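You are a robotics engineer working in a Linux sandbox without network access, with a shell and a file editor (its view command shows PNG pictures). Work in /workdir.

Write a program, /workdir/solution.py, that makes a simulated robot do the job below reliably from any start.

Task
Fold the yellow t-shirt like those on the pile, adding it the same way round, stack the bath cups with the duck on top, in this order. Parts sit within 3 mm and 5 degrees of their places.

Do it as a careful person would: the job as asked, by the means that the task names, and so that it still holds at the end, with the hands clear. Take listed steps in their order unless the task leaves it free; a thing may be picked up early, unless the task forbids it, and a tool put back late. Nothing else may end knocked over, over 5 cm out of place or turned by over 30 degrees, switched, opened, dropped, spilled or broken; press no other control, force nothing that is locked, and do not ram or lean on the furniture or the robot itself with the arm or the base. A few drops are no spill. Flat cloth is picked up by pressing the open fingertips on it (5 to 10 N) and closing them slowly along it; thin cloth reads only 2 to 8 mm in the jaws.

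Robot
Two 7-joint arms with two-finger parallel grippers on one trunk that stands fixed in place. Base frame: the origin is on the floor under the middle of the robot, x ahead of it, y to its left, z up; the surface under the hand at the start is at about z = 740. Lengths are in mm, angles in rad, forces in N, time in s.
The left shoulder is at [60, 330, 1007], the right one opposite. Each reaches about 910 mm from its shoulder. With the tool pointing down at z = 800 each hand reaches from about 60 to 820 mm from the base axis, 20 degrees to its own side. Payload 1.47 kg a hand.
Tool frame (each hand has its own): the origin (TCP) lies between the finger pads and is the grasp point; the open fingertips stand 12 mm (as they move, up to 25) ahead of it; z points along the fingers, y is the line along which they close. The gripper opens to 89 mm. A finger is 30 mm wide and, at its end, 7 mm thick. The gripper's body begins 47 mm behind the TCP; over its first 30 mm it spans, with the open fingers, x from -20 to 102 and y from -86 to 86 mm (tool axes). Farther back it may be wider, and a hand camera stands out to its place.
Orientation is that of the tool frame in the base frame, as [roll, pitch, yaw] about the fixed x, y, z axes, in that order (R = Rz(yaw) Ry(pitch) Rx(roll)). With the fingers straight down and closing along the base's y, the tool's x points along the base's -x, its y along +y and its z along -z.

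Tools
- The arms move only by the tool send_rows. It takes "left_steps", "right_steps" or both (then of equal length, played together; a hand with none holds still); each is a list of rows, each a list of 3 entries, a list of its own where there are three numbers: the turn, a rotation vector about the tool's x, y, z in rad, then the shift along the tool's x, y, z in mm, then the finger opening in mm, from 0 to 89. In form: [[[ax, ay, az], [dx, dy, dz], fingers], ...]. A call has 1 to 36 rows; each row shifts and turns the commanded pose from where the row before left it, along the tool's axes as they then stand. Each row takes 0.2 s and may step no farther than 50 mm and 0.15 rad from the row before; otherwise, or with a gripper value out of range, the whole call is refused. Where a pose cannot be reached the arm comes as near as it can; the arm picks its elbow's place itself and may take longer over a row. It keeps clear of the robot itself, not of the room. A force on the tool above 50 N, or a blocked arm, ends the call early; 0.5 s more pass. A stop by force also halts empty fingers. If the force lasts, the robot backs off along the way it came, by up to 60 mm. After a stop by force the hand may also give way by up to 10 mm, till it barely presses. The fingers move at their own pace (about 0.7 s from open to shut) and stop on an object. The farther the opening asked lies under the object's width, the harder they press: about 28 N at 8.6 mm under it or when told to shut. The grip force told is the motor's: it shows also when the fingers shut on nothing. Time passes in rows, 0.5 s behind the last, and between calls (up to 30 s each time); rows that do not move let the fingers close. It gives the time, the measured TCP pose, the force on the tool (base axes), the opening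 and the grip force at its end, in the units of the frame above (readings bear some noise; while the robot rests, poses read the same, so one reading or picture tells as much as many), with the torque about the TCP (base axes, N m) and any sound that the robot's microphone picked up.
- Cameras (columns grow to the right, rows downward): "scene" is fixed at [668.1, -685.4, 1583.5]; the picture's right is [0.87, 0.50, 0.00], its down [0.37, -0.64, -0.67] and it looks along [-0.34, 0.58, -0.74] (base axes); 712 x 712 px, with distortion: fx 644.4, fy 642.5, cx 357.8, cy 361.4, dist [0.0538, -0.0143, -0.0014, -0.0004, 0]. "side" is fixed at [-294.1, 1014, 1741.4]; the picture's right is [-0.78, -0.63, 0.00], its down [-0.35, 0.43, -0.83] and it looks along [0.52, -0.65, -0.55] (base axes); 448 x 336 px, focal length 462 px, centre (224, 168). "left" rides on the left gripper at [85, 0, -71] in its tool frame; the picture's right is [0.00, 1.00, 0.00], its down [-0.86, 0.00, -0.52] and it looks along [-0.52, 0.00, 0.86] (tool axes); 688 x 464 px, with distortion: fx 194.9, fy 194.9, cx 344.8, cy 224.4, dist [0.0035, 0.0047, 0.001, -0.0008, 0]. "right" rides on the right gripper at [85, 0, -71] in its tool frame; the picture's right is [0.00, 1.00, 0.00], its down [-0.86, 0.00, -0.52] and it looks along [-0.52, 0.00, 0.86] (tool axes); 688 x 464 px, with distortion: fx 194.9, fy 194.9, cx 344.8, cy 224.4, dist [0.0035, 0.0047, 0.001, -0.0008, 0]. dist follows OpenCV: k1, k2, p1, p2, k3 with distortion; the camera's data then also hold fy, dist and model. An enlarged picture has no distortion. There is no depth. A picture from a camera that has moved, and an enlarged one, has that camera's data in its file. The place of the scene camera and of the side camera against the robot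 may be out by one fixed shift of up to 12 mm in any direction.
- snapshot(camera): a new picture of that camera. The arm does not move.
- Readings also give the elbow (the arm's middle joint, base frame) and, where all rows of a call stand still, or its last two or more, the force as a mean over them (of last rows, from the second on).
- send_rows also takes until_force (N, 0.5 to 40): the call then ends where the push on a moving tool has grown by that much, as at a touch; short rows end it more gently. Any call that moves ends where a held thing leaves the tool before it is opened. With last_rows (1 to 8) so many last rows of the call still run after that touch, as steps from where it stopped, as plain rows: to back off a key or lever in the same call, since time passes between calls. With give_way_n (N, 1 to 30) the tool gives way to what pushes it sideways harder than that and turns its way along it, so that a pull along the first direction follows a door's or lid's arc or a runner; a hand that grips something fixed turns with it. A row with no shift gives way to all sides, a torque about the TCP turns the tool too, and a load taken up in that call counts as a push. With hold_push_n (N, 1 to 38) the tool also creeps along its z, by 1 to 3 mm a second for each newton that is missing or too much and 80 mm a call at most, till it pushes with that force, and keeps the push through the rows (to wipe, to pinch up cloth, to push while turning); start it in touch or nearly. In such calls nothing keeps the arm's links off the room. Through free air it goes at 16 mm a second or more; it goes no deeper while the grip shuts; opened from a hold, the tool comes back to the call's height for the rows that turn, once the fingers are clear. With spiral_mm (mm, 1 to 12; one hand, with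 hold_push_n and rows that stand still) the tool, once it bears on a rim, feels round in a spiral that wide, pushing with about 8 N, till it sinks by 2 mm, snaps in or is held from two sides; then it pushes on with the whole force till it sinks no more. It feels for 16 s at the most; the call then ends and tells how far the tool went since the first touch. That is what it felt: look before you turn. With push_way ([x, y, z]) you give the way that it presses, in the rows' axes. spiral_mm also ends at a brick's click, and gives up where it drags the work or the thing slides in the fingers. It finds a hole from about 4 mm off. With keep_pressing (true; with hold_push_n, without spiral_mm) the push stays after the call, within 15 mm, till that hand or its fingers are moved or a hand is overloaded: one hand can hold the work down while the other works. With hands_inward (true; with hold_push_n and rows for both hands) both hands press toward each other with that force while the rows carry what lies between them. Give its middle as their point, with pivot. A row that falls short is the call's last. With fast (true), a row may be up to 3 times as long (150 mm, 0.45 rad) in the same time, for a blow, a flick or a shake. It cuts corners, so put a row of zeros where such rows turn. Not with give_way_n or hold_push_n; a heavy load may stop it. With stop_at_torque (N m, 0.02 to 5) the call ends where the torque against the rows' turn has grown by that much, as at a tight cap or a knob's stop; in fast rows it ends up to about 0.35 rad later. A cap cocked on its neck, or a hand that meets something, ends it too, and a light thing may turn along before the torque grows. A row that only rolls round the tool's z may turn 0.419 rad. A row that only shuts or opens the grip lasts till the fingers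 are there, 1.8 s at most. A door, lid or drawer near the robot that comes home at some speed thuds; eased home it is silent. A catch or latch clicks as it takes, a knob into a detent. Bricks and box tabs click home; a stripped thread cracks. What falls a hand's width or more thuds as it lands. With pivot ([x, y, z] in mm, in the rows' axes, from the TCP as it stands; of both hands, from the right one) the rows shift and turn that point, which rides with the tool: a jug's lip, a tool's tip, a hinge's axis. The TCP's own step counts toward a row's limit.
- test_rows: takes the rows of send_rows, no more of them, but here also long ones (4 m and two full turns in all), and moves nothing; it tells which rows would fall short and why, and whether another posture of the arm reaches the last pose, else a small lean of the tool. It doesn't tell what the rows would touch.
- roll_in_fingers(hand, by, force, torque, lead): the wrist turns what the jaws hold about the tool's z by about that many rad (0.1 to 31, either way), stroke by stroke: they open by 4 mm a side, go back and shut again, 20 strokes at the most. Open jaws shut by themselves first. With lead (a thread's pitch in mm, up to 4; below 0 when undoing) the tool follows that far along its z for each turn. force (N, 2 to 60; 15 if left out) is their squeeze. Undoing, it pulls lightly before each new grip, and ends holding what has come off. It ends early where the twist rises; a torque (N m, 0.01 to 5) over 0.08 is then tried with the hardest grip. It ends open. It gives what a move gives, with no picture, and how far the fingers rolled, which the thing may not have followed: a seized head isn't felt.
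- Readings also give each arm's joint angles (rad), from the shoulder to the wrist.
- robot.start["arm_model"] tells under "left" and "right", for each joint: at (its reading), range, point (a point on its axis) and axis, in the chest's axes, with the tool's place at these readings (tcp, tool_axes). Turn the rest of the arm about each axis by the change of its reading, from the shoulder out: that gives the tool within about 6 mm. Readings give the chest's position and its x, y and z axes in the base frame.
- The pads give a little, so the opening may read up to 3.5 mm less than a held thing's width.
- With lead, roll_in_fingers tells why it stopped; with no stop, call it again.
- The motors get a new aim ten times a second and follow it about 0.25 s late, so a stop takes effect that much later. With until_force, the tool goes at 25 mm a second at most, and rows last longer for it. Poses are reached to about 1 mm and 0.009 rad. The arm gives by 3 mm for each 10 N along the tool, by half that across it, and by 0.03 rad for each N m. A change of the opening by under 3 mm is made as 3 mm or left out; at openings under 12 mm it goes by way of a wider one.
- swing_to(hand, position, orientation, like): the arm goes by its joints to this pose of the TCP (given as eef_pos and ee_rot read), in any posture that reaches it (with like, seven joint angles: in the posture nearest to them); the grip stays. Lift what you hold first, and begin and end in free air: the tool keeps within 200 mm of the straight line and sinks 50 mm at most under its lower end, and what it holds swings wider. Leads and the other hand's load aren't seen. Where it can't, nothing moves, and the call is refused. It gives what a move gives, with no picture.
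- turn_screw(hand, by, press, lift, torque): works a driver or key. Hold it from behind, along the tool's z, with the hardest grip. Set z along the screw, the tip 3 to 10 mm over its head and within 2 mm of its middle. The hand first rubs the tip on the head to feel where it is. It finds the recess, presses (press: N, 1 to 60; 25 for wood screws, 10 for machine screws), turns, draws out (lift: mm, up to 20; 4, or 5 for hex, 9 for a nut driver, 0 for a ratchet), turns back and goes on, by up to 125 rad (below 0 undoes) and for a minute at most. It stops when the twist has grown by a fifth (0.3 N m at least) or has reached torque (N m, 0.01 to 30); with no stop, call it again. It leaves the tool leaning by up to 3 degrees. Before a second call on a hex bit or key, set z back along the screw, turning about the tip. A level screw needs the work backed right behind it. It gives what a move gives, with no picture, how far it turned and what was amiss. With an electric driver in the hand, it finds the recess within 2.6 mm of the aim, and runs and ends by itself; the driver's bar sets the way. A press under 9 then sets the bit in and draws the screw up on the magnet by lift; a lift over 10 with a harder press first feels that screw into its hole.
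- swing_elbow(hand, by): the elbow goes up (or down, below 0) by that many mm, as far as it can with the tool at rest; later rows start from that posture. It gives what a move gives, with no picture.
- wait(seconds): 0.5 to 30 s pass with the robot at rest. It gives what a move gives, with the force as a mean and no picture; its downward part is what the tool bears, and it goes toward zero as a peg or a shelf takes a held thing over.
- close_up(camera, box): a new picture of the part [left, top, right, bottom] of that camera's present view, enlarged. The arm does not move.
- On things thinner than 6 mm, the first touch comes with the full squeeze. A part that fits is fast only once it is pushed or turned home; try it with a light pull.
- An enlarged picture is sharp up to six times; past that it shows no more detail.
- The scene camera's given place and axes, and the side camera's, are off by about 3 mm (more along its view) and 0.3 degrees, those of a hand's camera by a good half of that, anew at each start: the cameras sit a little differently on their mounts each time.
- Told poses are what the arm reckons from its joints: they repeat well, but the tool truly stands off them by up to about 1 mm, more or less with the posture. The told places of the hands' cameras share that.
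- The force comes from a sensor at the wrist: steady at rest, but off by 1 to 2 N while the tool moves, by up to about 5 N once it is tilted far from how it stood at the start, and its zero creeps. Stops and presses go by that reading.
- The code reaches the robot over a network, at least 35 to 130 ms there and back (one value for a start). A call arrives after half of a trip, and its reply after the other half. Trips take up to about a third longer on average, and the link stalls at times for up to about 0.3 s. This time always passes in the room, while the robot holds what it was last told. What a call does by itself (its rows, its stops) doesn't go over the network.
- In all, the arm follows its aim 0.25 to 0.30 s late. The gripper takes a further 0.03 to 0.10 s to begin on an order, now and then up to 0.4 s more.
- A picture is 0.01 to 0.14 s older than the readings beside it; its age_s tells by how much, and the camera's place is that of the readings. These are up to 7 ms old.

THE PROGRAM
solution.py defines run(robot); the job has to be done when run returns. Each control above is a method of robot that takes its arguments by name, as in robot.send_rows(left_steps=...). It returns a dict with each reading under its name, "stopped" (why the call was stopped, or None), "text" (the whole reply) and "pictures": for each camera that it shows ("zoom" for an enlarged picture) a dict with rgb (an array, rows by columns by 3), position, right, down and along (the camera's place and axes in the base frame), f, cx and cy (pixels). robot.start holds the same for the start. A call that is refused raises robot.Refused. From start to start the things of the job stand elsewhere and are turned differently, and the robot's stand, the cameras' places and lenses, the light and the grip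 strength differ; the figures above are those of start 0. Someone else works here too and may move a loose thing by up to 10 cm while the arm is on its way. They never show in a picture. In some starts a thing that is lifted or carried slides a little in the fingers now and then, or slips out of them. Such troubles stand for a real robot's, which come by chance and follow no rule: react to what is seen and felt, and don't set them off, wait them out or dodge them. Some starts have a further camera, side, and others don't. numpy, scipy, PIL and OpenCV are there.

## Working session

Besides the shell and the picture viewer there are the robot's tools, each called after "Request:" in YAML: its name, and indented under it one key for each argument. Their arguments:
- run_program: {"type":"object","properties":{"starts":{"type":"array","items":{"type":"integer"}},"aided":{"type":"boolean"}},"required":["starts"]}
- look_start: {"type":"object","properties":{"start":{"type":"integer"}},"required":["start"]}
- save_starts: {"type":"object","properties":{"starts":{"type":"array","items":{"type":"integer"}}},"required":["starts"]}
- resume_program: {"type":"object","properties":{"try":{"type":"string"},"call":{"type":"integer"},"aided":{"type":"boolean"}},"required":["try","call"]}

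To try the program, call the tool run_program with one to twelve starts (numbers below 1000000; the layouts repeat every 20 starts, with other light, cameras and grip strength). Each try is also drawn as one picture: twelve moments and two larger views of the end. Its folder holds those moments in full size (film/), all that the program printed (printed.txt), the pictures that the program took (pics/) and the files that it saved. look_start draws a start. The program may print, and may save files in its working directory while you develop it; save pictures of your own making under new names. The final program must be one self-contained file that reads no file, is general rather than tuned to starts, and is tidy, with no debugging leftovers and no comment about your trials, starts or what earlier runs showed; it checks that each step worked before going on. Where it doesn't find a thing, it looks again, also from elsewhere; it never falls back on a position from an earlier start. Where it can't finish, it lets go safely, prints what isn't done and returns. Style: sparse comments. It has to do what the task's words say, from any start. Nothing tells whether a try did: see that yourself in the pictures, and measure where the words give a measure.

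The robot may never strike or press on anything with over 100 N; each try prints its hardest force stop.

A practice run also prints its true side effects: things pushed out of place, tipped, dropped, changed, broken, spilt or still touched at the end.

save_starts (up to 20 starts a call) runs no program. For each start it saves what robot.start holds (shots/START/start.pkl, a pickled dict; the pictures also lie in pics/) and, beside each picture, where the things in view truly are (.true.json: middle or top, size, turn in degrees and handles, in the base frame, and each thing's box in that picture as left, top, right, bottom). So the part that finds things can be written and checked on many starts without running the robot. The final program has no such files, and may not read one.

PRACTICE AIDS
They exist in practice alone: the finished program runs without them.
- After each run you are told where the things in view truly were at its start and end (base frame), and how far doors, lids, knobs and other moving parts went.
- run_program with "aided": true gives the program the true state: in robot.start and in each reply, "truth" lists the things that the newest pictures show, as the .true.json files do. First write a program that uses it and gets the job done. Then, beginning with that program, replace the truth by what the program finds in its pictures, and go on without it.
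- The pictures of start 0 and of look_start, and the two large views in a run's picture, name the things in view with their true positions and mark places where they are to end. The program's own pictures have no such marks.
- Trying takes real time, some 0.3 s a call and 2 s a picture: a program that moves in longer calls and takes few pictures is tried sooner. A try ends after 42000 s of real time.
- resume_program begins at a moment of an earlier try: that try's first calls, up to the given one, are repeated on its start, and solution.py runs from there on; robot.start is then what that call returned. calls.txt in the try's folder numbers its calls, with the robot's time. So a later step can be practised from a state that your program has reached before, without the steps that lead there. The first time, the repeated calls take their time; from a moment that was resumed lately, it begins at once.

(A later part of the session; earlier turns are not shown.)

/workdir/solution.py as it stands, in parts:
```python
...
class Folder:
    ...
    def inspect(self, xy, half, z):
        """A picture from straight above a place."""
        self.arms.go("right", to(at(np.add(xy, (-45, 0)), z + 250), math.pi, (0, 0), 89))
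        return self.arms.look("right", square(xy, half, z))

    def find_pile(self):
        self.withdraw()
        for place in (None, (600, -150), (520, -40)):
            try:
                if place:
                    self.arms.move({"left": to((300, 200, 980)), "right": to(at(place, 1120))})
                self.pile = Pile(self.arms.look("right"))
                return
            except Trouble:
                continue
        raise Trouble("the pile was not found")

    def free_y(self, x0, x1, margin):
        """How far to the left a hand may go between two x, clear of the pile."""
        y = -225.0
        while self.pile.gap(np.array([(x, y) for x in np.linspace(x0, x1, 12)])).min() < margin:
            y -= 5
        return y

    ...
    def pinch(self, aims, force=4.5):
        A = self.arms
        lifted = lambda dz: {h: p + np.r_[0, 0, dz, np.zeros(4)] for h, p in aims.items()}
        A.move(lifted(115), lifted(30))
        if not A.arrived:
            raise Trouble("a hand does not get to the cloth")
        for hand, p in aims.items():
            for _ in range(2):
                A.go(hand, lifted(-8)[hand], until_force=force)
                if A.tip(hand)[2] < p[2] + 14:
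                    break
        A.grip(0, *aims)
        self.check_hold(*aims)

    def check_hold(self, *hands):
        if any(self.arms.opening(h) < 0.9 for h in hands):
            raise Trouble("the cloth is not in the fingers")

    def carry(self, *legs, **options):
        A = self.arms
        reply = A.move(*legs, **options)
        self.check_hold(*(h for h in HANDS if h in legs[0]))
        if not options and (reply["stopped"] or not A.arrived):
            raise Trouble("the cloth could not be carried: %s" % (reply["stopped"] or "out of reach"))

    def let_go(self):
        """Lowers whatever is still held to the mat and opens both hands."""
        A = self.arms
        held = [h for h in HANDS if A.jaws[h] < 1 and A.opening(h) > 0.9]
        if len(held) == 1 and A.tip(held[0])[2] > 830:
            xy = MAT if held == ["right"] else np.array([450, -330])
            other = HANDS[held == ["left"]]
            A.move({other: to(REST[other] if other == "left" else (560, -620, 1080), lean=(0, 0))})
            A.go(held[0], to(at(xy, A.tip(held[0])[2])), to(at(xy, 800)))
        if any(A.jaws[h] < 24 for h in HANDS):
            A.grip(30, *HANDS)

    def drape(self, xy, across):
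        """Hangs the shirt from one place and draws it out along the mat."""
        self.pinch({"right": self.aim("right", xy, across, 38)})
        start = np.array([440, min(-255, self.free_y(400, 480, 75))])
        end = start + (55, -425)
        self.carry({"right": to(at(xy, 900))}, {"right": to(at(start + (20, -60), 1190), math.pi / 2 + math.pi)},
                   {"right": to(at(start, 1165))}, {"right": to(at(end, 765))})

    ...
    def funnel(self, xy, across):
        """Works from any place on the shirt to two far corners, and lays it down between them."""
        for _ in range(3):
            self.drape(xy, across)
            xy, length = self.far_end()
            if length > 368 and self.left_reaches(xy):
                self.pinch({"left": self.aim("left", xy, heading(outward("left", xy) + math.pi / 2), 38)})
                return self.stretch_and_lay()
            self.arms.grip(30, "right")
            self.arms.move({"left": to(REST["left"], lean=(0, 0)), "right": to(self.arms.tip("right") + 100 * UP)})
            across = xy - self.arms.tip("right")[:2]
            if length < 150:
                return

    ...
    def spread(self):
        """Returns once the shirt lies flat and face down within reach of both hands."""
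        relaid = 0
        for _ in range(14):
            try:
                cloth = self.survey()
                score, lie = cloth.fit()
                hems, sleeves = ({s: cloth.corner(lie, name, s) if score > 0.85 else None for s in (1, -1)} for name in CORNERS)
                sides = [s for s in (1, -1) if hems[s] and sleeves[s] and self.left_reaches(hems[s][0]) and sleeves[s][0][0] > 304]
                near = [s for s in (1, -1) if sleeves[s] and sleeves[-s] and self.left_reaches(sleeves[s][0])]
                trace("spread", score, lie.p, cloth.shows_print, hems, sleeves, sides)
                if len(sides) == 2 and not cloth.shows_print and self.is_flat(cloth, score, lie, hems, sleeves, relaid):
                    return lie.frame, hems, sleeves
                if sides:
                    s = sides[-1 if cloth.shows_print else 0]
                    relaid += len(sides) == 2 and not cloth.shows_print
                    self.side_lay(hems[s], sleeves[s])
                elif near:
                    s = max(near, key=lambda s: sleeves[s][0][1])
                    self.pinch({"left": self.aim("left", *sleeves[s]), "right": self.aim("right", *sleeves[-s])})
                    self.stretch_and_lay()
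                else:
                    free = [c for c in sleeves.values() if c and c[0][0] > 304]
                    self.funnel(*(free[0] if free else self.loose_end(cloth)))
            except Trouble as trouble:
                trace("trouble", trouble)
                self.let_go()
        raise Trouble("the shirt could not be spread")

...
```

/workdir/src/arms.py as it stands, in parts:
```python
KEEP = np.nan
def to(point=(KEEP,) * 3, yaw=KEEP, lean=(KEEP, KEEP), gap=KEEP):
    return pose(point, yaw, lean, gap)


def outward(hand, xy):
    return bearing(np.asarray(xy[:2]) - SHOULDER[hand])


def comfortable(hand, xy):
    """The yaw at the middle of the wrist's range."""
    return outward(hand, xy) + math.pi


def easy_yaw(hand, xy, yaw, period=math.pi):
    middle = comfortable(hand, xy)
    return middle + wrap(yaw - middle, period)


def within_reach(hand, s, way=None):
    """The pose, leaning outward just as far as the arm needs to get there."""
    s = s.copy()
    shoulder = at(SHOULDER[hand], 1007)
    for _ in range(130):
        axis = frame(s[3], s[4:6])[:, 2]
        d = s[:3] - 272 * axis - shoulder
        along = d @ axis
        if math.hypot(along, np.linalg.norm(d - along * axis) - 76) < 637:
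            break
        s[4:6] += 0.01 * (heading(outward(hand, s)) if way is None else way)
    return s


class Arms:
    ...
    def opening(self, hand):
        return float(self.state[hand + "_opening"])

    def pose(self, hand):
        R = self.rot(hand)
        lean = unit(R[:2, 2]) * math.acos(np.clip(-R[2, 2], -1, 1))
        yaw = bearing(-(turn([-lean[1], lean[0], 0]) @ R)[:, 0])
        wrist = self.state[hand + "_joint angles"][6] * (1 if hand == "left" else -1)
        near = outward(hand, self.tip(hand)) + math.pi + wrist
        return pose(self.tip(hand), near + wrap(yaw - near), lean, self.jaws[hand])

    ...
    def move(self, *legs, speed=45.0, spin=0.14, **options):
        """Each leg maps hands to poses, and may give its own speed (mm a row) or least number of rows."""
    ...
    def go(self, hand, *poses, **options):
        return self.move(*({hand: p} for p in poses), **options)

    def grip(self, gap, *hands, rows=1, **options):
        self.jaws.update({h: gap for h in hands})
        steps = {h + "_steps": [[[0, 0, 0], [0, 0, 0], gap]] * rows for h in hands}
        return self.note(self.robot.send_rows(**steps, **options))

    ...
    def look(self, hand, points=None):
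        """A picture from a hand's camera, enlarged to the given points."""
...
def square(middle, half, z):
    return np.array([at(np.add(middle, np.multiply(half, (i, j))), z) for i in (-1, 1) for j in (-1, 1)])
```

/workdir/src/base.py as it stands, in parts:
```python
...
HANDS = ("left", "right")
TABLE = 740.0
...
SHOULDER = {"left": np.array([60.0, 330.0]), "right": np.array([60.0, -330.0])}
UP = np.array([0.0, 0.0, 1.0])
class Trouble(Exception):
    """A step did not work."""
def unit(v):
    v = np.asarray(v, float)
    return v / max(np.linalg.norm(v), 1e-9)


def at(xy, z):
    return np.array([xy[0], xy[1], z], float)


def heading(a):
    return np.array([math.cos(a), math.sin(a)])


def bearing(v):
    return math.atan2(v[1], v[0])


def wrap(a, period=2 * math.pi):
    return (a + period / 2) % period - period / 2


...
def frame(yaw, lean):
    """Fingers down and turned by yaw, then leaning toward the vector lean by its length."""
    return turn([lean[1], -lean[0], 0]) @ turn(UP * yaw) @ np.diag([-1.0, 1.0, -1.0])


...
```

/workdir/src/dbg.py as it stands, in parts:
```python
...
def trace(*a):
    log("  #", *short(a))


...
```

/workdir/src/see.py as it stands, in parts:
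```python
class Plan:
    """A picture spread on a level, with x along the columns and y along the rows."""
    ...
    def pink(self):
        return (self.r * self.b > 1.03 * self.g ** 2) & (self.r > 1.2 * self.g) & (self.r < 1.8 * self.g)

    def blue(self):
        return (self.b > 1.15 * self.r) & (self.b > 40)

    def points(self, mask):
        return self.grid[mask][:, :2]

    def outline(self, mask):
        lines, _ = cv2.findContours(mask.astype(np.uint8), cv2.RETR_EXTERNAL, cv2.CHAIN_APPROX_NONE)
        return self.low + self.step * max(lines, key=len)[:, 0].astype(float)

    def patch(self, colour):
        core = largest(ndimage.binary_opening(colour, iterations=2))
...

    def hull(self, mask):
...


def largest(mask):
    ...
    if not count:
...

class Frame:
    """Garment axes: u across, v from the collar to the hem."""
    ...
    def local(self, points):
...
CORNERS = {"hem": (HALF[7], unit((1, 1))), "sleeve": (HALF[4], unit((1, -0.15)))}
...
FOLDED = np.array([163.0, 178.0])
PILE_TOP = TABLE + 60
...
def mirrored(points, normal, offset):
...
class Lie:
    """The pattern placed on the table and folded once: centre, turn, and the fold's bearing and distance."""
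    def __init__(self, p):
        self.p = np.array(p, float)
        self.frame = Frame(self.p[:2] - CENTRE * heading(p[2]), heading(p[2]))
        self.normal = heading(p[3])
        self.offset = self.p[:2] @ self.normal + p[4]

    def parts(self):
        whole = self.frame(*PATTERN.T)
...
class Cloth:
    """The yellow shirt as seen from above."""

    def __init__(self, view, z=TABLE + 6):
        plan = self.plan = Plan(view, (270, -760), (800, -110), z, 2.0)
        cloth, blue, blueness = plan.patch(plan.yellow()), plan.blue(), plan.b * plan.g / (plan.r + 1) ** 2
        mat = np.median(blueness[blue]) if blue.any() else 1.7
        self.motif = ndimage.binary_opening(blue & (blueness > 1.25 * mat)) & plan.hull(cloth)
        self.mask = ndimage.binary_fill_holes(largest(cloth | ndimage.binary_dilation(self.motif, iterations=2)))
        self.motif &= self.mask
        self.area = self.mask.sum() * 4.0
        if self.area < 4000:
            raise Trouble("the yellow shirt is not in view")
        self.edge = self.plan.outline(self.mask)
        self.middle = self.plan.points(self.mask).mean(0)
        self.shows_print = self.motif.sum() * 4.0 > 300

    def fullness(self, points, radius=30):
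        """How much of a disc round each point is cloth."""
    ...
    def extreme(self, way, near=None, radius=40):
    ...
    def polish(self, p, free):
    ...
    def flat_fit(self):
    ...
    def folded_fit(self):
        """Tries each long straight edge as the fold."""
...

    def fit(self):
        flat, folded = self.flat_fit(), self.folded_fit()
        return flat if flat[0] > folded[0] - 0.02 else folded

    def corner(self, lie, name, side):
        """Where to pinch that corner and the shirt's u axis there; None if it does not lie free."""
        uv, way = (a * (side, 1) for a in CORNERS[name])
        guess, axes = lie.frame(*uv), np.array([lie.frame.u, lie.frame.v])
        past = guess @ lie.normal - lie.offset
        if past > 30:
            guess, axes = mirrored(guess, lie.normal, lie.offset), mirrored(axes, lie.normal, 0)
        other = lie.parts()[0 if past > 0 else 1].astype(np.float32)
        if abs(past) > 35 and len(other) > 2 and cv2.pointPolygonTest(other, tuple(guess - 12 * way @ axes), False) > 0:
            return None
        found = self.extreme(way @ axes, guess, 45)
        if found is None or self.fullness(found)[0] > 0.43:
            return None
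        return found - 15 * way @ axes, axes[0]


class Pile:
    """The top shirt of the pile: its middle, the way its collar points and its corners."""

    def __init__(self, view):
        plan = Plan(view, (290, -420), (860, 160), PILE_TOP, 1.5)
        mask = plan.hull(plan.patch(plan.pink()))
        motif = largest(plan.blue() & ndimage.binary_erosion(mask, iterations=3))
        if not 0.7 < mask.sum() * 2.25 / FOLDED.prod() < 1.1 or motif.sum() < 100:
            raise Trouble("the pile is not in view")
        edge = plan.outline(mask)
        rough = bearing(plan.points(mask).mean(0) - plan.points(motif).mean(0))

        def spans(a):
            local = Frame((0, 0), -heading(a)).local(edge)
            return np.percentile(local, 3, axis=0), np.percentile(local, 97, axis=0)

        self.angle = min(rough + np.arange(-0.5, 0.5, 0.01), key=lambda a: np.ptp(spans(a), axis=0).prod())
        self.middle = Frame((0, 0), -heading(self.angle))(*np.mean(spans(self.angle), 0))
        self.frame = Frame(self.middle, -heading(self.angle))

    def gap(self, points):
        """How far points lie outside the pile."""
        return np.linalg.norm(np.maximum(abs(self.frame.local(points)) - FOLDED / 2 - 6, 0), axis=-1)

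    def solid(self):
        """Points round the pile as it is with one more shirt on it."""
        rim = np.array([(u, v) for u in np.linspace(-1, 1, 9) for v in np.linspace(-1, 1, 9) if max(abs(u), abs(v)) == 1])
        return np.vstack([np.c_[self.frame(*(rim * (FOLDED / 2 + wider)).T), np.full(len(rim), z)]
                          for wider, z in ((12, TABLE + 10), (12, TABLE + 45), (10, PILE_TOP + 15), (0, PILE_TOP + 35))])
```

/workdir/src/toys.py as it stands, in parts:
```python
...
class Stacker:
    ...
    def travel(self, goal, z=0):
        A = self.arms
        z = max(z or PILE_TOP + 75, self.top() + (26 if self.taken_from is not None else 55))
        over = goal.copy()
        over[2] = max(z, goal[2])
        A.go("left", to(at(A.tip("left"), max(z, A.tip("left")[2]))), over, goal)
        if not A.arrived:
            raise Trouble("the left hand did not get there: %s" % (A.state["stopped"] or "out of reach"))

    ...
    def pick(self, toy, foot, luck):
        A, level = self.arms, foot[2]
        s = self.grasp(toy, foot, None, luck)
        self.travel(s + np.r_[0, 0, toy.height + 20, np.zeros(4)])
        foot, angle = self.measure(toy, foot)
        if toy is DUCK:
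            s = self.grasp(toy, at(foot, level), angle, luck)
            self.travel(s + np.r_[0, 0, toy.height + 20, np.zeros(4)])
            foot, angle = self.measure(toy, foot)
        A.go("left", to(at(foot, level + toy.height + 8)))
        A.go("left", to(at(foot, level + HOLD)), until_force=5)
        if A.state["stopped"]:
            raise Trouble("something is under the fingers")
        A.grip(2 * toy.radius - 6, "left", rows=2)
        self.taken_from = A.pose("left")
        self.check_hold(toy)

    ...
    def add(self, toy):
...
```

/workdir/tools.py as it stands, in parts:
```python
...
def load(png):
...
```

View /workdir/v/a.jpg

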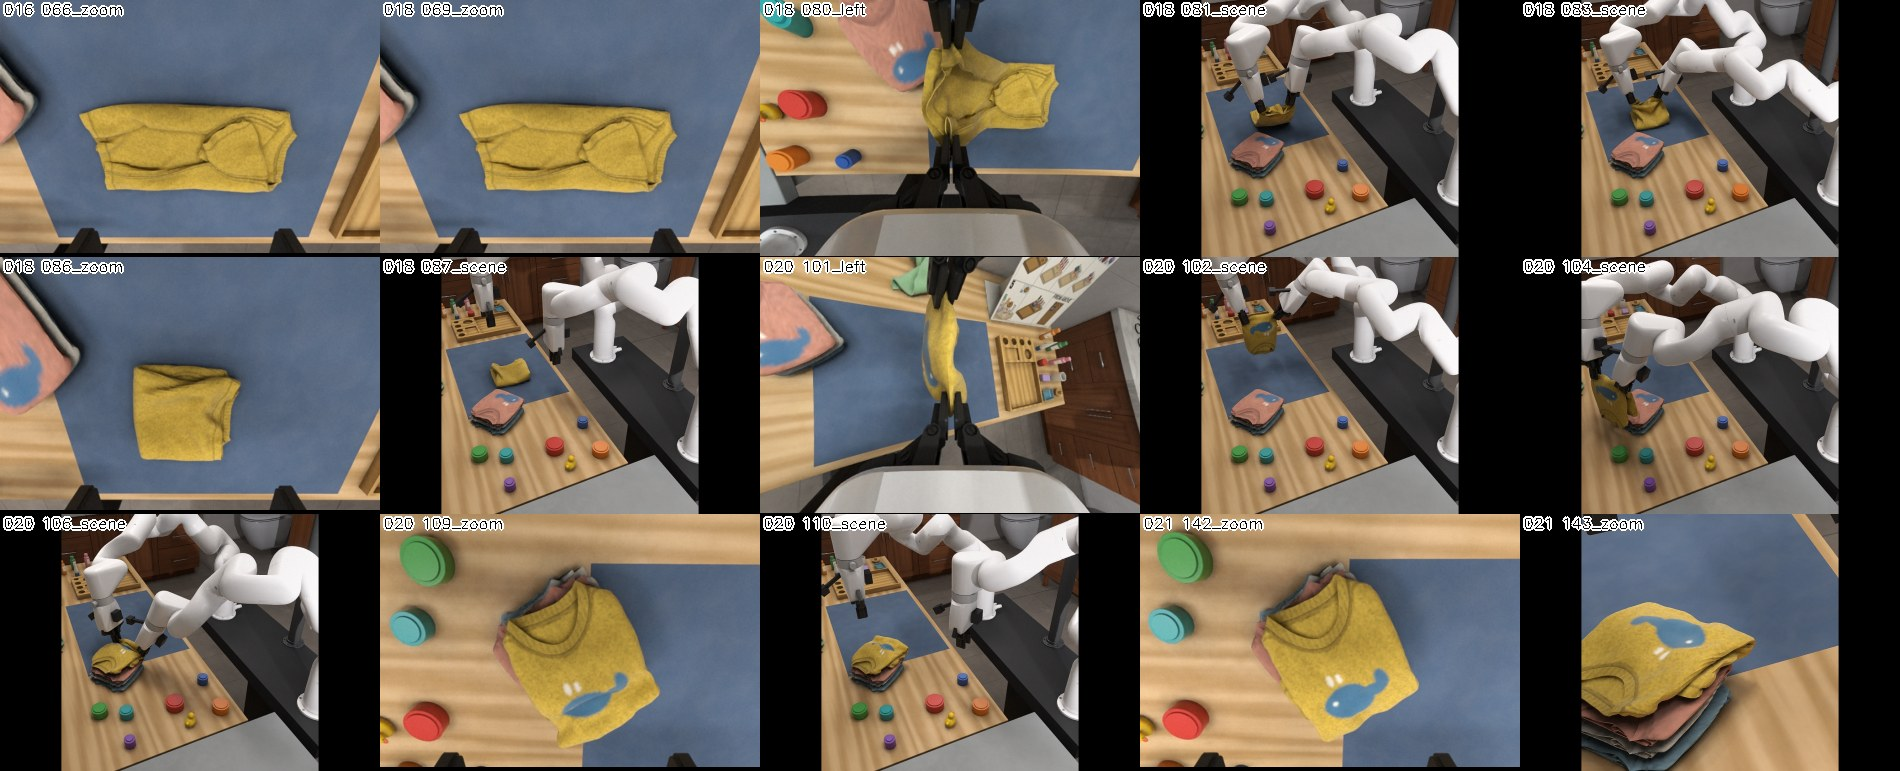

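```bash
cd /workdir; cat > /tmp/geo.py <<'E'
import sys; sys.path.insert(0,'/workdir')
from tools import *
exec(open('/workdir/src/arms.py').read()); exec(open('/workdir/src/see.py').read())
for k in range(20):
    d=json.load(open(f'/workdir/shots/{k}/pics/000_scene.true.json'))
    d=d if isinstance(d,list) else d['things']
    t=[t for t in d if 'pink' in t['name']][0]
    P=Pile.__new__(Pile); P.middle=np.array(t['centre'][:2]); P.angle=math.radians(t['yaw']+90); P.frame=Frame(P.middle,-heading(P.angle))
    y=-215.
    while P.gap(np.array([(x,y) for x in np.linspace(480,585,12)])).min()<58: y-=5
    v=heading(math.radians(105)); F=Frame(np.array([580,y])-Frame((0,0),v)(109,330),v)
    D=100
    while np.linalg.norm(F(-61,D+31)-SHOULDER['left'])>825: D+=5
    Dmax=0
    while Dmax<400 and P.gap(F(np.linspace(-85,85,9),np.full(9,Dmax+245))).min()>0: Dmax+=5
    print(k,P.middle,round(math.degrees(P.angle)),'y',y,'Dmin',D,'Dmax',Dmax,'near corner x',F(-82,D+170)[0].round(), 'Lfar',np.linalg.norm(F(109,330)-SHOULDER['left']).round())
E
python3 /tmp/geo.py
```

```text
0 [453. -49.] -20 y -225.0 Dmin 170 Dmax 170 near corner x 393.0 Lfar 761.0
1 [585. -51.] 2 y -215.0 Dmin 160 Dmax 170 near corner x 396.0 Lfar 753.0
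2 [483. -39.] 9 y -215.0 Dmin 160 Dmax 190 near corner x 396.0 Lfar 753.0
3 [580. -60.] -10 y -215.0 Dmin 160 Dmax 170 near corner x 396.0 Lfar 753.0
4 [507. -43.] -13 y -215.0 Dmin 160 Dmax 170 near corner x 396.0 Lfar 753.0
5 [ 608. -113.] -19 y -260.0 Dmin 200 Dmax 175 near corner x 385.0 Lfar 786.0
6 [468. -34.] 18 y -215.0 Dmin 160 Dmax 200 near corner x 396.0 Lfar 753.0
7 [ 507. -108.] -8 y -270.0 Dmin 210 Dmax 165 near corner x 383.0 Lfar 794.0
8 [562. -34.] 16 y -215.0 Dmin 160 Dmax 180 near corner x 396.0 Lfar 753.0
9 [511. -57.] 6 y -215.0 Dmin 160 Dmax 170 near corner x 396.0 Lfar 753.0
10 [622. -58.] -39 y -220.0 Dmin 165 Dmax 230 near corner x 394.0 Lfar 757.0
11 [ 629. -114.] 36 y -300.0 Dmin 235 Dmax 400 near corner x 376.0 Lfar 817.0
12 [588. -94.] 25 y -275.0 Dmin 215 Dmax 160 near corner x 381.0 Lfar 798.0
13 [ 603. -121.] -15 y -270.0 Dmin 210 Dmax 175 near corner x 383.0 Lfar 794.0
14 [584. -59.] 19 y -235.0 Dmin 180 Dmax 165 near corner x 390.0 Lfar 768.0
15 [470. -38.] 3 y -215.0 Dmin 160 Dmax 190 near corner x 396.0 Lfar 753.0
16 [532. -22.] 7 y -215.0 Dmin 160 Dmax 200 near corner x 396.0 Lfar 753.0
17 [484. -69.] -22 y -245.0 Dmin 185 Dmax 155 near corner x 389.0 Lfar 775.0
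18 [449. -52.] 4 y -215.0 Dmin 160 Dmax 180 near corner x 396.0 Lfar 753.0
19 [ 629. -104.] -1 y -250.0 Dmin 190 Dmax 155 near corner x 388.0 Lfar 779.0
```

```bash
cd /workdir; cp src/shirt.py src/shirt_old.py; python3 - <<'E'
s=open('src/see.py').read()
s=s.replace('''    def fit(self):
        flat, folded = self.flat_fit(), self.folded_fit()
        return flat if flat[0] > folded[0] - 0.02 else folded
''','''    def fit(self):
        """How well and how the pattern lies; None for a shirt that is bunched up."""
        if self.area < 52000:
            return 0, None
        flat, folded = self.flat_fit(), self.folded_fit()
        if self.area > 70000 and flat[0] > min(0.8, folded[0] - 0.14):
            return flat
        return folded if folded[0] > 0.87 else (0, None)
''')
old=s[s.index("    def corner(self, lie, name, side):"):s.index("class Pile:")]
new='''    def corner(self, lie, name, side):
        """Where to pinch that corner and how far it is from the pattern's; None if it does not lie free."""
        uv, way = (a * (side, 1) for a in CORNERS[name])
        guess, axes = lie.frame(*uv), np.array([lie.frame.u, lie.frame.v])
        past = guess @ lie.normal - lie.offset
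        if past > 30:
            guess, axes = mirrored(guess, lie.normal, lie.offset), mirrored(axes, lie.normal, 0)
        other = lie.parts()[0 if past > 0 else 1].astype(np.float32)
        if abs(past) > 35 and len(other) > 2 and cv2.pointPolygonTest(other, tuple(guess - 12 * way @ axes), False) > 0:
            return None
        found = self.extreme(way @ axes, guess, 70 if lie.flat else 45)
        if found is None or self.fullness(found)[0] > (0.5 if lie.flat else 0.43):
            return None
        return found - 15 * way @ axes, np.linalg.norm(found - guess)


class Box:
    """The tightest rectangle round an outline, with its v axis near a given bearing."""

    def __init__(self, edge, rough, trim):
        def spans(a):
            return np.percentile(Frame((0, 0), heading(a)).local(edge), (trim, 100 - trim), axis=0)

        self.angle = min(rough + np.arange(-0.5, 0.5, 0.01), key=lambda a: np.ptp(spans(a), axis=0).prod())
        self.middle = Frame((0, 0), heading(self.angle))(*spans(self.angle).mean(0))
        self.size = np.ptp(spans(self.angle), axis=0)
        self.frame = Frame(self.middle, heading(self.angle))


'''
s=s.replace(old,new)
old=s[s.index("class Pile:"):s.index("    def gap(self, points):")]
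new='''class Pile(Box):
    """The top shirt of the pile, with v from its collar to its fold."""

    def __init__(self, view):
        plan = Plan(view, (290, -420), (860, 160), PILE_TOP, 1.5)
        mask = plan.hull(plan.patch(plan.pink()))
        motif = largest(plan.blue() & ndimage.binary_erosion(mask, iterations=3))
        if not 0.7 < mask.sum() * 2.25 / FOLDED.prod() < 1.1 or motif.sum() < 100:
            raise Trouble("the pile is not in view")
        super().__init__(plan.outline(mask), bearing(plan.points(motif).mean(0) - plan.points(mask).mean(0)), 3)

'''
s=s.replace(old,new)
s=s.replace('''        self.offset = self.p[:2] @ self.normal + p[4]
''','''        self.offset = self.p[:2] @ self.normal + p[4]
        self.flat = p[4] > 500
''')
s=s.replace('''    def __init__(self, view, z=TABLE + 6):
        plan = self.plan = Plan(view, (270, -760), (800, -110), z, 2.0)
''','''    def __init__(self, view, z=TABLE + 6, region=((270, -760), (800, -90))):
        plan = self.plan = Plan(view, *region, z, 2.0)
''')
open('src/see.py','w').write(s)
E
cat > src/shirt.py <<'E'


MAT = np.array([525.0, -435.0])
REST = {"left": (360, -60, 950), "right": (570, -435, 1080)}
ASIDE = (380, 210, 980)
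SIDE_FOLD = 78.0
LAID = math.radians(105)


class Spoilt(Trouble):
    """The shirt does not lie as the next fold needs it."""


class Hands:
    """Ways to look at cloth, pinch it and carry it."""

    def __init__(self, arms):
        self.arms = arms
        self.pile = None

    def withdraw(self):
        A = self.arms
        up = {h: to(at(A.tip(h), max(A.tip(h)[2], 880))) for h in HANDS}
        A.move(up, {"left": to(REST["left"], comfortable("left", REST["left"]), (0, 0), 40),
                    "right": to(REST["right"], math.pi, (0, 0), 89)})

    def survey(self):
        self.withdraw()
        return Cloth(self.arms.look("right", square(MAT, (240, 300), TABLE)))

    def inspect(self, xy, half, z):
        """A picture from straight above a place."""
        self.arms.go("right", to(at(np.add(xy, (-60, 0)), z + 250), math.pi, (0, 0), 89))
        return self.arms.look("right", square(xy, half, z))

    def over_pile(self):
        A = self.arms
        A.move({h: to(at(A.tip(h), max(A.tip(h)[2], 920))) for h in HANDS})
        A.go("left", to(ASIDE, comfortable("left", ASIDE), (0, 0)))
        return self.inspect(self.pile.middle, 190, PILE_TOP)

    def find_pile(self):
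        self.withdraw()
        for place in (None, (600, -150), (520, -40)):
            try:
                if place:
                    self.arms.move({"left": to(ASIDE), "right": to(at(place, 1120))})
                self.pile = Pile(self.arms.look("right"))
                self.pile = Pile(self.over_pile())
                return self.arms.go("right", to(REST["right"]))
            except Trouble:
                continue
        raise Trouble("the pile was not found")

    def free_y(self, x0, x1, margin):
        """How far to the left a hand may go between two x, clear of the pile."""
        y = -215.0
        while self.pile.gap(np.array([(x, y) for x in np.linspace(x0, x1, 12)])).min() < margin:
            y -= 5
        return y

    def left_reaches(self, xy):
        return np.linalg.norm(xy - SHOULDER["left"]) < 835 and self.pile.gap(xy) > 40 and xy[0] > 305

    def both_reach(self, left, right):
        span = left - right
        apart = np.linalg.norm(span) > 170 and abs(wrap(bearing(span) - 1.95)) < 1.8
        return apart and self.left_reaches(left) and right[0] > 304 and self.pile.gap(right) > 40

    def aim(self, hand, xy, yaw, gap=30):
        """The pose in which that hand pinches at xy, as near to that yaw as its reach allows."""
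        for most in (2.4 if hand == "right" else 1.4, 0.8, 0.6, 0.4, 0.2):
            s = to(at(xy, TABLE + 20), limited(hand, xy, yaw, most), (0, 0), gap)
            if not within_reach(hand, s)[4:6].any():
                break
            s = within_reach(hand, s, -heading(s[3]))
            if most < 1 and np.linalg.norm(s[4:6]) < 0.6:
                break
        shift = heading(s[3]) * min(9, 30 * np.linalg.norm(s[4:6]))
        return within_reach(hand, s - np.r_[shift, np.zeros(5)], -heading(s[3])) - np.r_[0, 0, 20, np.zeros(4)]

    def pinch(self, aims, force=4.5):
        A = self.arms
        lifted = lambda dz: {h: p + np.r_[0, 0, dz, np.zeros(4)] for h, p in aims.items()}
        A.move(lifted(115), lifted(30))
        if not A.arrived:
            raise Trouble("a hand does not get to the cloth")
        for hand, p in aims.items():
            for _ in range(2):
                A.go(hand, lifted(-8)[hand], until_force=force)
                if A.tip(hand)[2] < p[2] + 14:
                    break
        A.grip(0, *aims)
        self.check_hold(*aims)

    def check_hold(self, *hands):
        if any(self.arms.opening(h) < 0.9 for h in hands):
            raise Trouble("the cloth is not in the fingers")

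    def carry(self, *legs, **options):
        A = self.arms
        reply = A.move(*legs, **options)
        self.check_hold(*(h for h in HANDS if h in legs[0]))
        if "until_force" not in options and (reply["stopped"] or not A.arrived):
            raise Trouble("the cloth could not be carried: %s" % (reply["stopped"] or "out of reach"))

    def let_go(self):
        """Lowers whatever is still held to the mat and opens both hands."""
        A = self.arms
        held = [h for h in HANDS if A.jaws[h] < 1 and A.opening(h) > 0.9]
        if len(held) == 2 and min(A.tip(h)[2] for h in held) > 830:
            A.grip(30, "left")
            held = ["right"]
        if len(held) == 1 and A.tip(held[0])[2] > 830:
            hand, other = held[0], HANDS[held == ["left"]]
            xy, z = (500, -480) if hand == "right" else (450, -330), max(A.tip(hand)[2], 1000)
            A.grip(30, other)
            A.go(other, to(REST["left"] if other == "left" else (560, -640, 1080), lean=(0, 0)))
            A.go(hand, to(at(A.tip(hand), z)), to(at(xy, z), lean=(0, 0)), to(at(xy, 800)))
        if any(A.jaws[h] < 24 for h in HANDS):
            A.grip(30, *HANDS)


class Spreader(Hands):
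    """Works a bunched shirt open, from corner to corner, till it lies flat and face down."""

    def __init__(self, arms):
        super().__init__(arms)
        self.random = np.random.default_rng(1)
        self.twist = {}

    def drape(self, xy, across):
        """Hangs the shirt from one place and draws it out along the mat."""
        self.pinch({"right": self.aim("right", xy, easy_yaw("right", xy, bearing(across) - math.pi / 2), 38)})
        self.draw_out()

    def draw_out(self):
        start = np.array([440, min(-255, self.free_y(400, 480, 75))])
        self.carry({"right": to(at(self.arms.tip("right"), 900))}, {"right": to(at(start + (20, -60), 1190), math.pi / 2, (0, 0))},
                   {"right": to(at(start, 1165))}, {"right": to(at(start + (55, -425), 765))})

    def far_end(self):
        A = self.arms
        out = heading(outward("left", (400, -230)))
        A.go("left", to((400, -230, 920), comfortable("left", (400, -230)), 0.5 * out, 40))
        cloth = Cloth(A.look("left", square((470, -370), (170, 190), TABLE)), TABLE + 10)
        held = A.tip("right")[:2]
        end = cloth.extreme(unit(cloth.edge[np.argmax(np.linalg.norm(cloth.edge - held, axis=1))] - held))
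        return end + 15 * cloth.inward(end), np.linalg.norm(end - held)

    def funnel(self, xy, across, least):
        """Works from any place on the shirt to two far corners, and lays it down between them."""
        A = self.arms
        for _ in range(3):
            self.drape(xy, across)
            xy, length = self.far_end()
            trace("far end", xy, length)
            if length > least and self.left_reaches(xy):
                self.pinch({"left": self.aim("left", xy, comfortable("left", xy), 38)})
                return self.lay_out()
            A.grip(30, "right")
            A.move({"left": to(REST["left"], lean=(0, 0)), "right": to(A.tip("right") + 100 * UP)})
            across, least = xy - A.tip("right")[:2], 325
            if length < 150:
                return None

    def taut(self, left, angle, w, zl, zr):
        """A leg with the hands w apart, each turned along with the line between them."""
        right = left - heading(angle) * math.sqrt(w * w - (zr - zl) ** 2)
        return {"left": to(at(left, zl), limited("left", left, angle + self.twist["left"], 0.45), (0, 0)),
                "right": to(at(right, zr), limited("right", right, angle + self.twist["right"], 2.4), (0, 0))}

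    def lay_out(self, w=None):
        """Hangs the shirt between the hands, then draws it over the table's edge and down on the mat."""
        A = self.arms
        left, right = A.tip("left")[:2], A.tip("right")[:2]
        angle, apart = 1.95 + wrap(bearing(left - right) - 1.95), np.linalg.norm(left - right)
        self.twist = {h: A.pose(h)[3] - angle for h in HANDS}
        slack = min(310, apart) if w is None else w - 8
        legs = [{h: to(at(A.tip(h), 850)) for h in HANDS}]
        for t in (0.33, 0.67, 1):
            a, width = angle + t * (math.pi / 2 - angle), apart + t * (slack - apart)
            middle = (1 - t) * (left + right) / 2 + t * np.array([395, -240 - slack / 2])
            legs.append(self.taut(middle + heading(a) * width / 2, a, width, 850 + 300 * t, 850 + 300 * t))
        self.carry(*legs)
        if w is None:
            self.carry({"right": to((395, -680, 1150))}, until_force=2.5)
            w = np.linalg.norm(A.tip("left") - A.tip("right")) - 6
            trace("stretched", w)
        y = self.free_y(480, 585, 58)
        if w > 300:
            start, end, last = np.array([295, y - 55]), np.array([565, y - 10]), 1.72
            path = [(0, 1030, 1030), (0, 965, 965), (0.45, 820, 820), (1, 755, 755)]
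        else:
            start, end, last = np.array([275, y - 70]), np.array([580, y]), LAID + 0.335
            path = [(0, 1100, 1170), (0, 965, 1030), (0.35, 880, 935), (0.8, 778, 800), (1, 751, 750)]
        self.carry(*(self.taut(start + t * (end - start), math.pi / 2 + t * (last - math.pi / 2), w, zl, zr) for t, zl, zr in path))
        A.grip(26, *HANDS)

    def hang(self, left, right, w=None):
        angle = 1.95 + wrap(bearing(left - right) - 1.95)
        self.pinch({"left": self.aim("left", left, angle + 0.2), "right": self.aim("right", right, angle)})
        self.lay_out(w)

    def loose_end(self, cloth, shun):
        """A thin part of the outline, away from the given places."""
        cloth = Cloth(self.inspect(cloth.middle, (200, 240), TABLE), TABLE + 10) if cloth.area < 45000 else cloth
        ends = [cloth.extreme(heading(a)) for a in np.arange(0, 2 * math.pi, 0.2)]
        ends = np.array([p for p in ends if p[0] > 304 and self.pile.gap(p) > 40] or [cloth.extreme(heading(0))])
        worth = np.linalg.norm(ends - cloth.middle, axis=1) / 900 - cloth.fullness(ends)
        worth -= sum(np.linalg.norm(ends - p, axis=1) < 70 for p in shun)
        end = ends[np.argmax(worth + self.random.uniform(0, 0.05, len(ends)))]
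        inward = cloth.inward(end)
        return end + 16 * inward, inward

    def by_pattern(self, cloth, lie):
        """The pairs of known corners to hang the shirt from, best first, each with its span if that is sure."""
        hems, sleeves = ({s: cloth.corner(lie, name, s) for s in (1, -1)} for name in CORNERS)
        found = []
        for s in (1, -1):
            if hems[s] and sleeves[s] and 190 < np.linalg.norm(hems[s][0] - sleeves[s][0]) < 290:
                face_down = lie.flat and cloth.shows_print == (s == -1)
                cost = hems[s][1] + sleeves[s][1] / 2 + 4 * s - 12 * face_down + self.random.uniform(0, 8)
                found.append((cost, hems[s][0], sleeves[s][0], 243 if hems[s][1] < 40 else None))
            if sleeves[s] and sleeves[-s]:
                found.append((200 - sleeves[s][0][1] / 10, sleeves[s][0], sleeves[-s][0], None))
        return [f[1:] for f in sorted(found, key=lambda f: f[0]) if self.both_reach(*f[1:3])]

    def by_outline(self, cloth):
        """The two ends of a shirt laid down between the hands, and the tip that trailed."""
        ends = [cloth.extreme(s * heading(1.72)) for s in (1, -1)]
        back = -Frame(ends[1], ends[0] - ends[1]).u
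        tip = cloth.extreme(back)
        pair = [p + 15 * cloth.inward(p) for p in (ends[0], tip)]
        return ends, [(*pair, None)] if (tip - ends[0]) @ back > 110 and self.both_reach(*pair) else []

    def is_flat(self, cloth, score, lie, rounds):
        corners = [cloth.corner(lie, name, s) for name in CORNERS for s in (1, -1)]
        if not (lie.flat and all(corners)) or cloth.shows_print or abs(wrap(lie.p[2] - LAID)) > 0.35:
            return False
        trace("flat?", score, [c[1] for c in corners], cloth.area)
        return (score > 0.93 - 0.006 * min(rounds, 6) and max(c[1] for c in corners) < 20 + 3 * min(rounds, 6)
                and all(self.both_reach(corners[i][0], corners[i + 2][0]) for i in (0, 1)))

    def spread(self):
        """Returns how the shirt lies, once it is flat and face down within reach of both hands."""
        last, failed, relaid = None, [], 0
        for _ in range(ROUNDS):
            cloth = self.survey()
            score, lie = cloth.fit()
            if lie and self.is_flat(cloth, score, lie, relaid):
                return lie
            relaid += bool(lie and lie.flat)
            ends, guessed = self.by_outline(cloth) if last else ([], [])
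            pairs = (self.by_pattern(cloth, lie) if lie else []) + (guessed if last == "funnel" or lie else [])
            pairs = [p for p in pairs if sum(np.linalg.norm(np.subtract(p[:2], f)) < 25 for f in failed) < 2]
            trace("spread", score, lie and lie.p, cloth.area, cloth.shows_print, pairs[:1])
            try:
                if pairs:
                    last = "hang"
                    self.hang(*pairs[0])
                else:
                    least, last = 325 if last else 368, "funnel"
                    self.funnel(*self.loose_end(cloth, ends), least)
            except Trouble as trouble:
                trace("trouble", trouble)
                failed += [p[:2] for p in pairs[:1]]
                self.let_go()
        raise Trouble("the shirt could not be spread")


class Folder(Spreader):
    """Folds the sides in and the hem up, and turns the shirt over on to the pile."""

    def __init__(self, arms):
        super().__init__(arms)
        self.lie = self.box = None

    def flatten(self):
        self.lie = self.spread()

    def fold_side(self, side):
        A = self.arms
        cloth = self.survey()
        score, lie = cloth.polish(self.lie.p, 3)
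        corners = [cloth.corner(lie, name, side) for name in CORNERS]
        trace("side", side, score, lie.p, corners)
        if score < 0.87 or not all(corners) or not self.both_reach(corners[0][0], corners[1][0]):
            raise Spoilt("the shirt is not flat")
        F, places = lie.frame, {h: c[0] for h, c in zip(HANDS, corners)}
        self.pinch({h: self.aim(h, xy, lie.p[2], 28) for h, xy in places.items()})
        inward, legs = -side * F.u, [{} for _ in range(6)]
        for hand, xy in places.items():
            r = side * F.local(xy)[0] - SIDE_FOLD
            for leg, a in zip(legs, np.linspace(0, math.pi, 7)[1:]):
                z = TABLE + 8 - 5 * math.cos(a) + min(0.7 * r + 10, 70) * math.sin(a)
                leg[hand] = to(at(A.tip(hand)[:2] + r * (1 - math.cos(a)) * inward, z), lean=(0, 0))
        self.carry(*legs)
        A.grip(16, *HANDS)
        A.move({h: to(A.tip(h) + at(35 * inward, 0)) for h in HANDS}, speed=20)
        A.move({h: to(A.tip(h) + at(10 * inward, 80)) for h in HANDS})
        self.lie = Lie([*lie.p[:3], bearing(F.u), SIDE_FOLD + 3])

    def pair(self, middle, z, angle, gap=KEEP):
        """A leg with the hands side by side across a garment whose v axis has that bearing."""
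        u, yaw = heading(angle - math.pi / 2), angle + math.pi / 2
        return {"left": to(at(middle - 61 * u, z), limited("left", middle, yaw, 2.5), 0.42 * u, gap),
                "right": to(at(middle + 61 * u, z), limited("right", middle + 61 * u, yaw, 2.5), -0.2 * u, gap)}

    def measure(self, z, size, slack):
        """The folded shirt on the mat, from straight above."""
        cloth = Cloth(self.inspect(self.survey().middle, (170, 230), TABLE), z)
        box = Box(cloth.edge, self.lie.p[2], 1)
        trace("box", box.middle, math.degrees(box.angle), box.size, cloth.area / box.size.prod(), cloth.shows_print)
        if (abs(box.size - size) > slack).any() or cloth.area < 0.8 * box.size.prod():
            raise Spoilt("a fold has gone wrong")
        return box

    def halve(self):
        A = self.arms
        box = self.measure(TABLE + 8, (165, 343), (20, 22))
        angle, length = box.angle, box.size[1]
        F = Frame(box.frame(0, -length / 2), box.frame.v)
        drag = 100
        while (np.linalg.norm(F(-61, drag + 31) - SHOULDER["left"]) > 815
               and self.pile.gap(F(np.linspace(-85, 85, 9), np.full(9, drag + 220))).min() > 0):
            drag += 5
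        self.pinch(self.pair(F(0, length - 11), TABLE, angle, 30))
        self.carry(*(self.pair(F(0, v), TABLE + z, angle) for v, z in ((length - 9, 50), (length + 10, 110), (267 + drag, 155))))
        cloth = Cloth(A.look("left"), TABLE + 8)
        end = F.local(cloth.edge)
        collar = end[:, 1].min()
        aside = np.mean(np.percentile(end[abs(end[:, 1] - collar - 60) < 20, 0], (5, 95)))
        trace("dragged", drag, collar, aside)
        if abs(collar - drag) > 60 or abs(aside) > 30:
            collar, aside = drag, 0
        self.carry(*(self.pair(F(aside, collar + v), TABLE + z, angle) for v, z in ((171, 150), (111, 125), (31, 85))))
        A.grip(20, *HANDS)
        A.move(self.pair(F(aside, collar + 31), TABLE + 140, angle))

    def lay_on_pile(self, box, level, shift=(0, 0)):
        """Lifts the packet by its fold and lays it on the pile from the collar's side."""
        A, P = self.arms, self.pile.frame
        fold = box.size[1] / 2 - 14
        self.pinch(self.pair(box.frame(0, fold), level, box.angle, 46), 5)
        legs = [self.pair(box.frame(0, fold - v), level + z, box.angle) for v, z in ((25, 90), (90, 160), (110, 215))]
        angle = wrap(self.pile.angle - math.pi)
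        start, end = box.frame(0, fold - 110), P(shift[0], shift[1] - 105)
        turned = wrap(angle - box.angle)
        legs += [self.pair(start + t * (end - start), 1005, box.angle + t * turned) for t in (0.1, 0.4, 0.7, 1)]
        self.carry(*legs)
        self.carry(*(self.pair(P(shift[0], shift[1] + v), z, angle) for v, z in ((-105, 950), (-45, 927), (25, 870), (60, 816))))
        A.grip(24, *HANDS)
        A.move(self.pair(P(shift[0], shift[1] + 75), 830, angle), self.pair(P(shift[0], shift[1] + 75), 920, angle))

    def transfer(self):
        self.withdraw()
        self.pile = Pile(self.over_pile())
        self.arms.go("right", to(REST["right"]))
        self.lay_on_pile(self.measure(TABLE + 15, (165, 172), (24, 26)), TABLE)

    def on_pile(self):
        middle = self.pile.middle
        cloth = Cloth(self.over_pile(), PILE_TOP + 10, (middle - 200, middle + 200))
        box = Box(cloth.edge, self.pile.angle, 1.5)
        edges = np.percentile(self.pile.frame.local(cloth.edge), (1.5, 98.5), axis=0) - np.outer((-0.5, 0.5), FOLDED)
        trace("on pile", self.pile.frame.local(box.middle), math.degrees(wrap(box.angle - self.pile.angle)), box.size, edges,
              cloth.area / box.size.prod(), cloth.shows_print)
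        return cloth, box, edges

    def smooth(self):
        A = self.arms
        cloth, box, edges = self.on_pile()
        for u, v in ((-25, 58), (25, 58), (25, 12), (-25, 12), (-25, -35), (25, -35)):
            xy = box.frame(u, v)
            yaw = easy_yaw("right", xy, box.angle)
            A.go("right", to(at(xy, PILE_TOP + 65), yaw, (0, 0), 50), to(at(xy, PILE_TOP + 35)))
            A.go("right", to(at(xy, PILE_TOP - 5)), until_force=8)
            A.go("right", to(at(xy, PILE_TOP + 65)))
        self.on_pile()

    def fold(self):
        self.find_pile()
        steps = [self.flatten, lambda: self.fold_side(1), lambda: self.fold_side(-1), self.halve, self.transfer, self.smooth]
        done, misses = STAGE, 0
        while done < len(steps):
            try:
                steps[done]()
                done += 1
            except Trouble as trouble:
                trace("step", done, trouble)
                self.let_go()
                misses += 1
                if done == 0 or misses > MISSES:
                    raise
                if isinstance(trouble, Spoilt):
                    done = 0
E
python3 - <<'E'
s=open('/workdir/src/arms.py').read()
s=s.replace('''def within_reach(''','''def limited(hand, xy, yaw, most):
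    """The yaw, kept that near to the middle of the wrist's range."""
    middle = comfortable(hand, xy)
    return middle + np.clip(yaw - middle, -most, most)


def within_reach(''',1)
open('/workdir/src/arms.py','w').write(s)
E
grep -n "pile.angle\|pile.frame" src/toys.py
```

```text
(no output)
```

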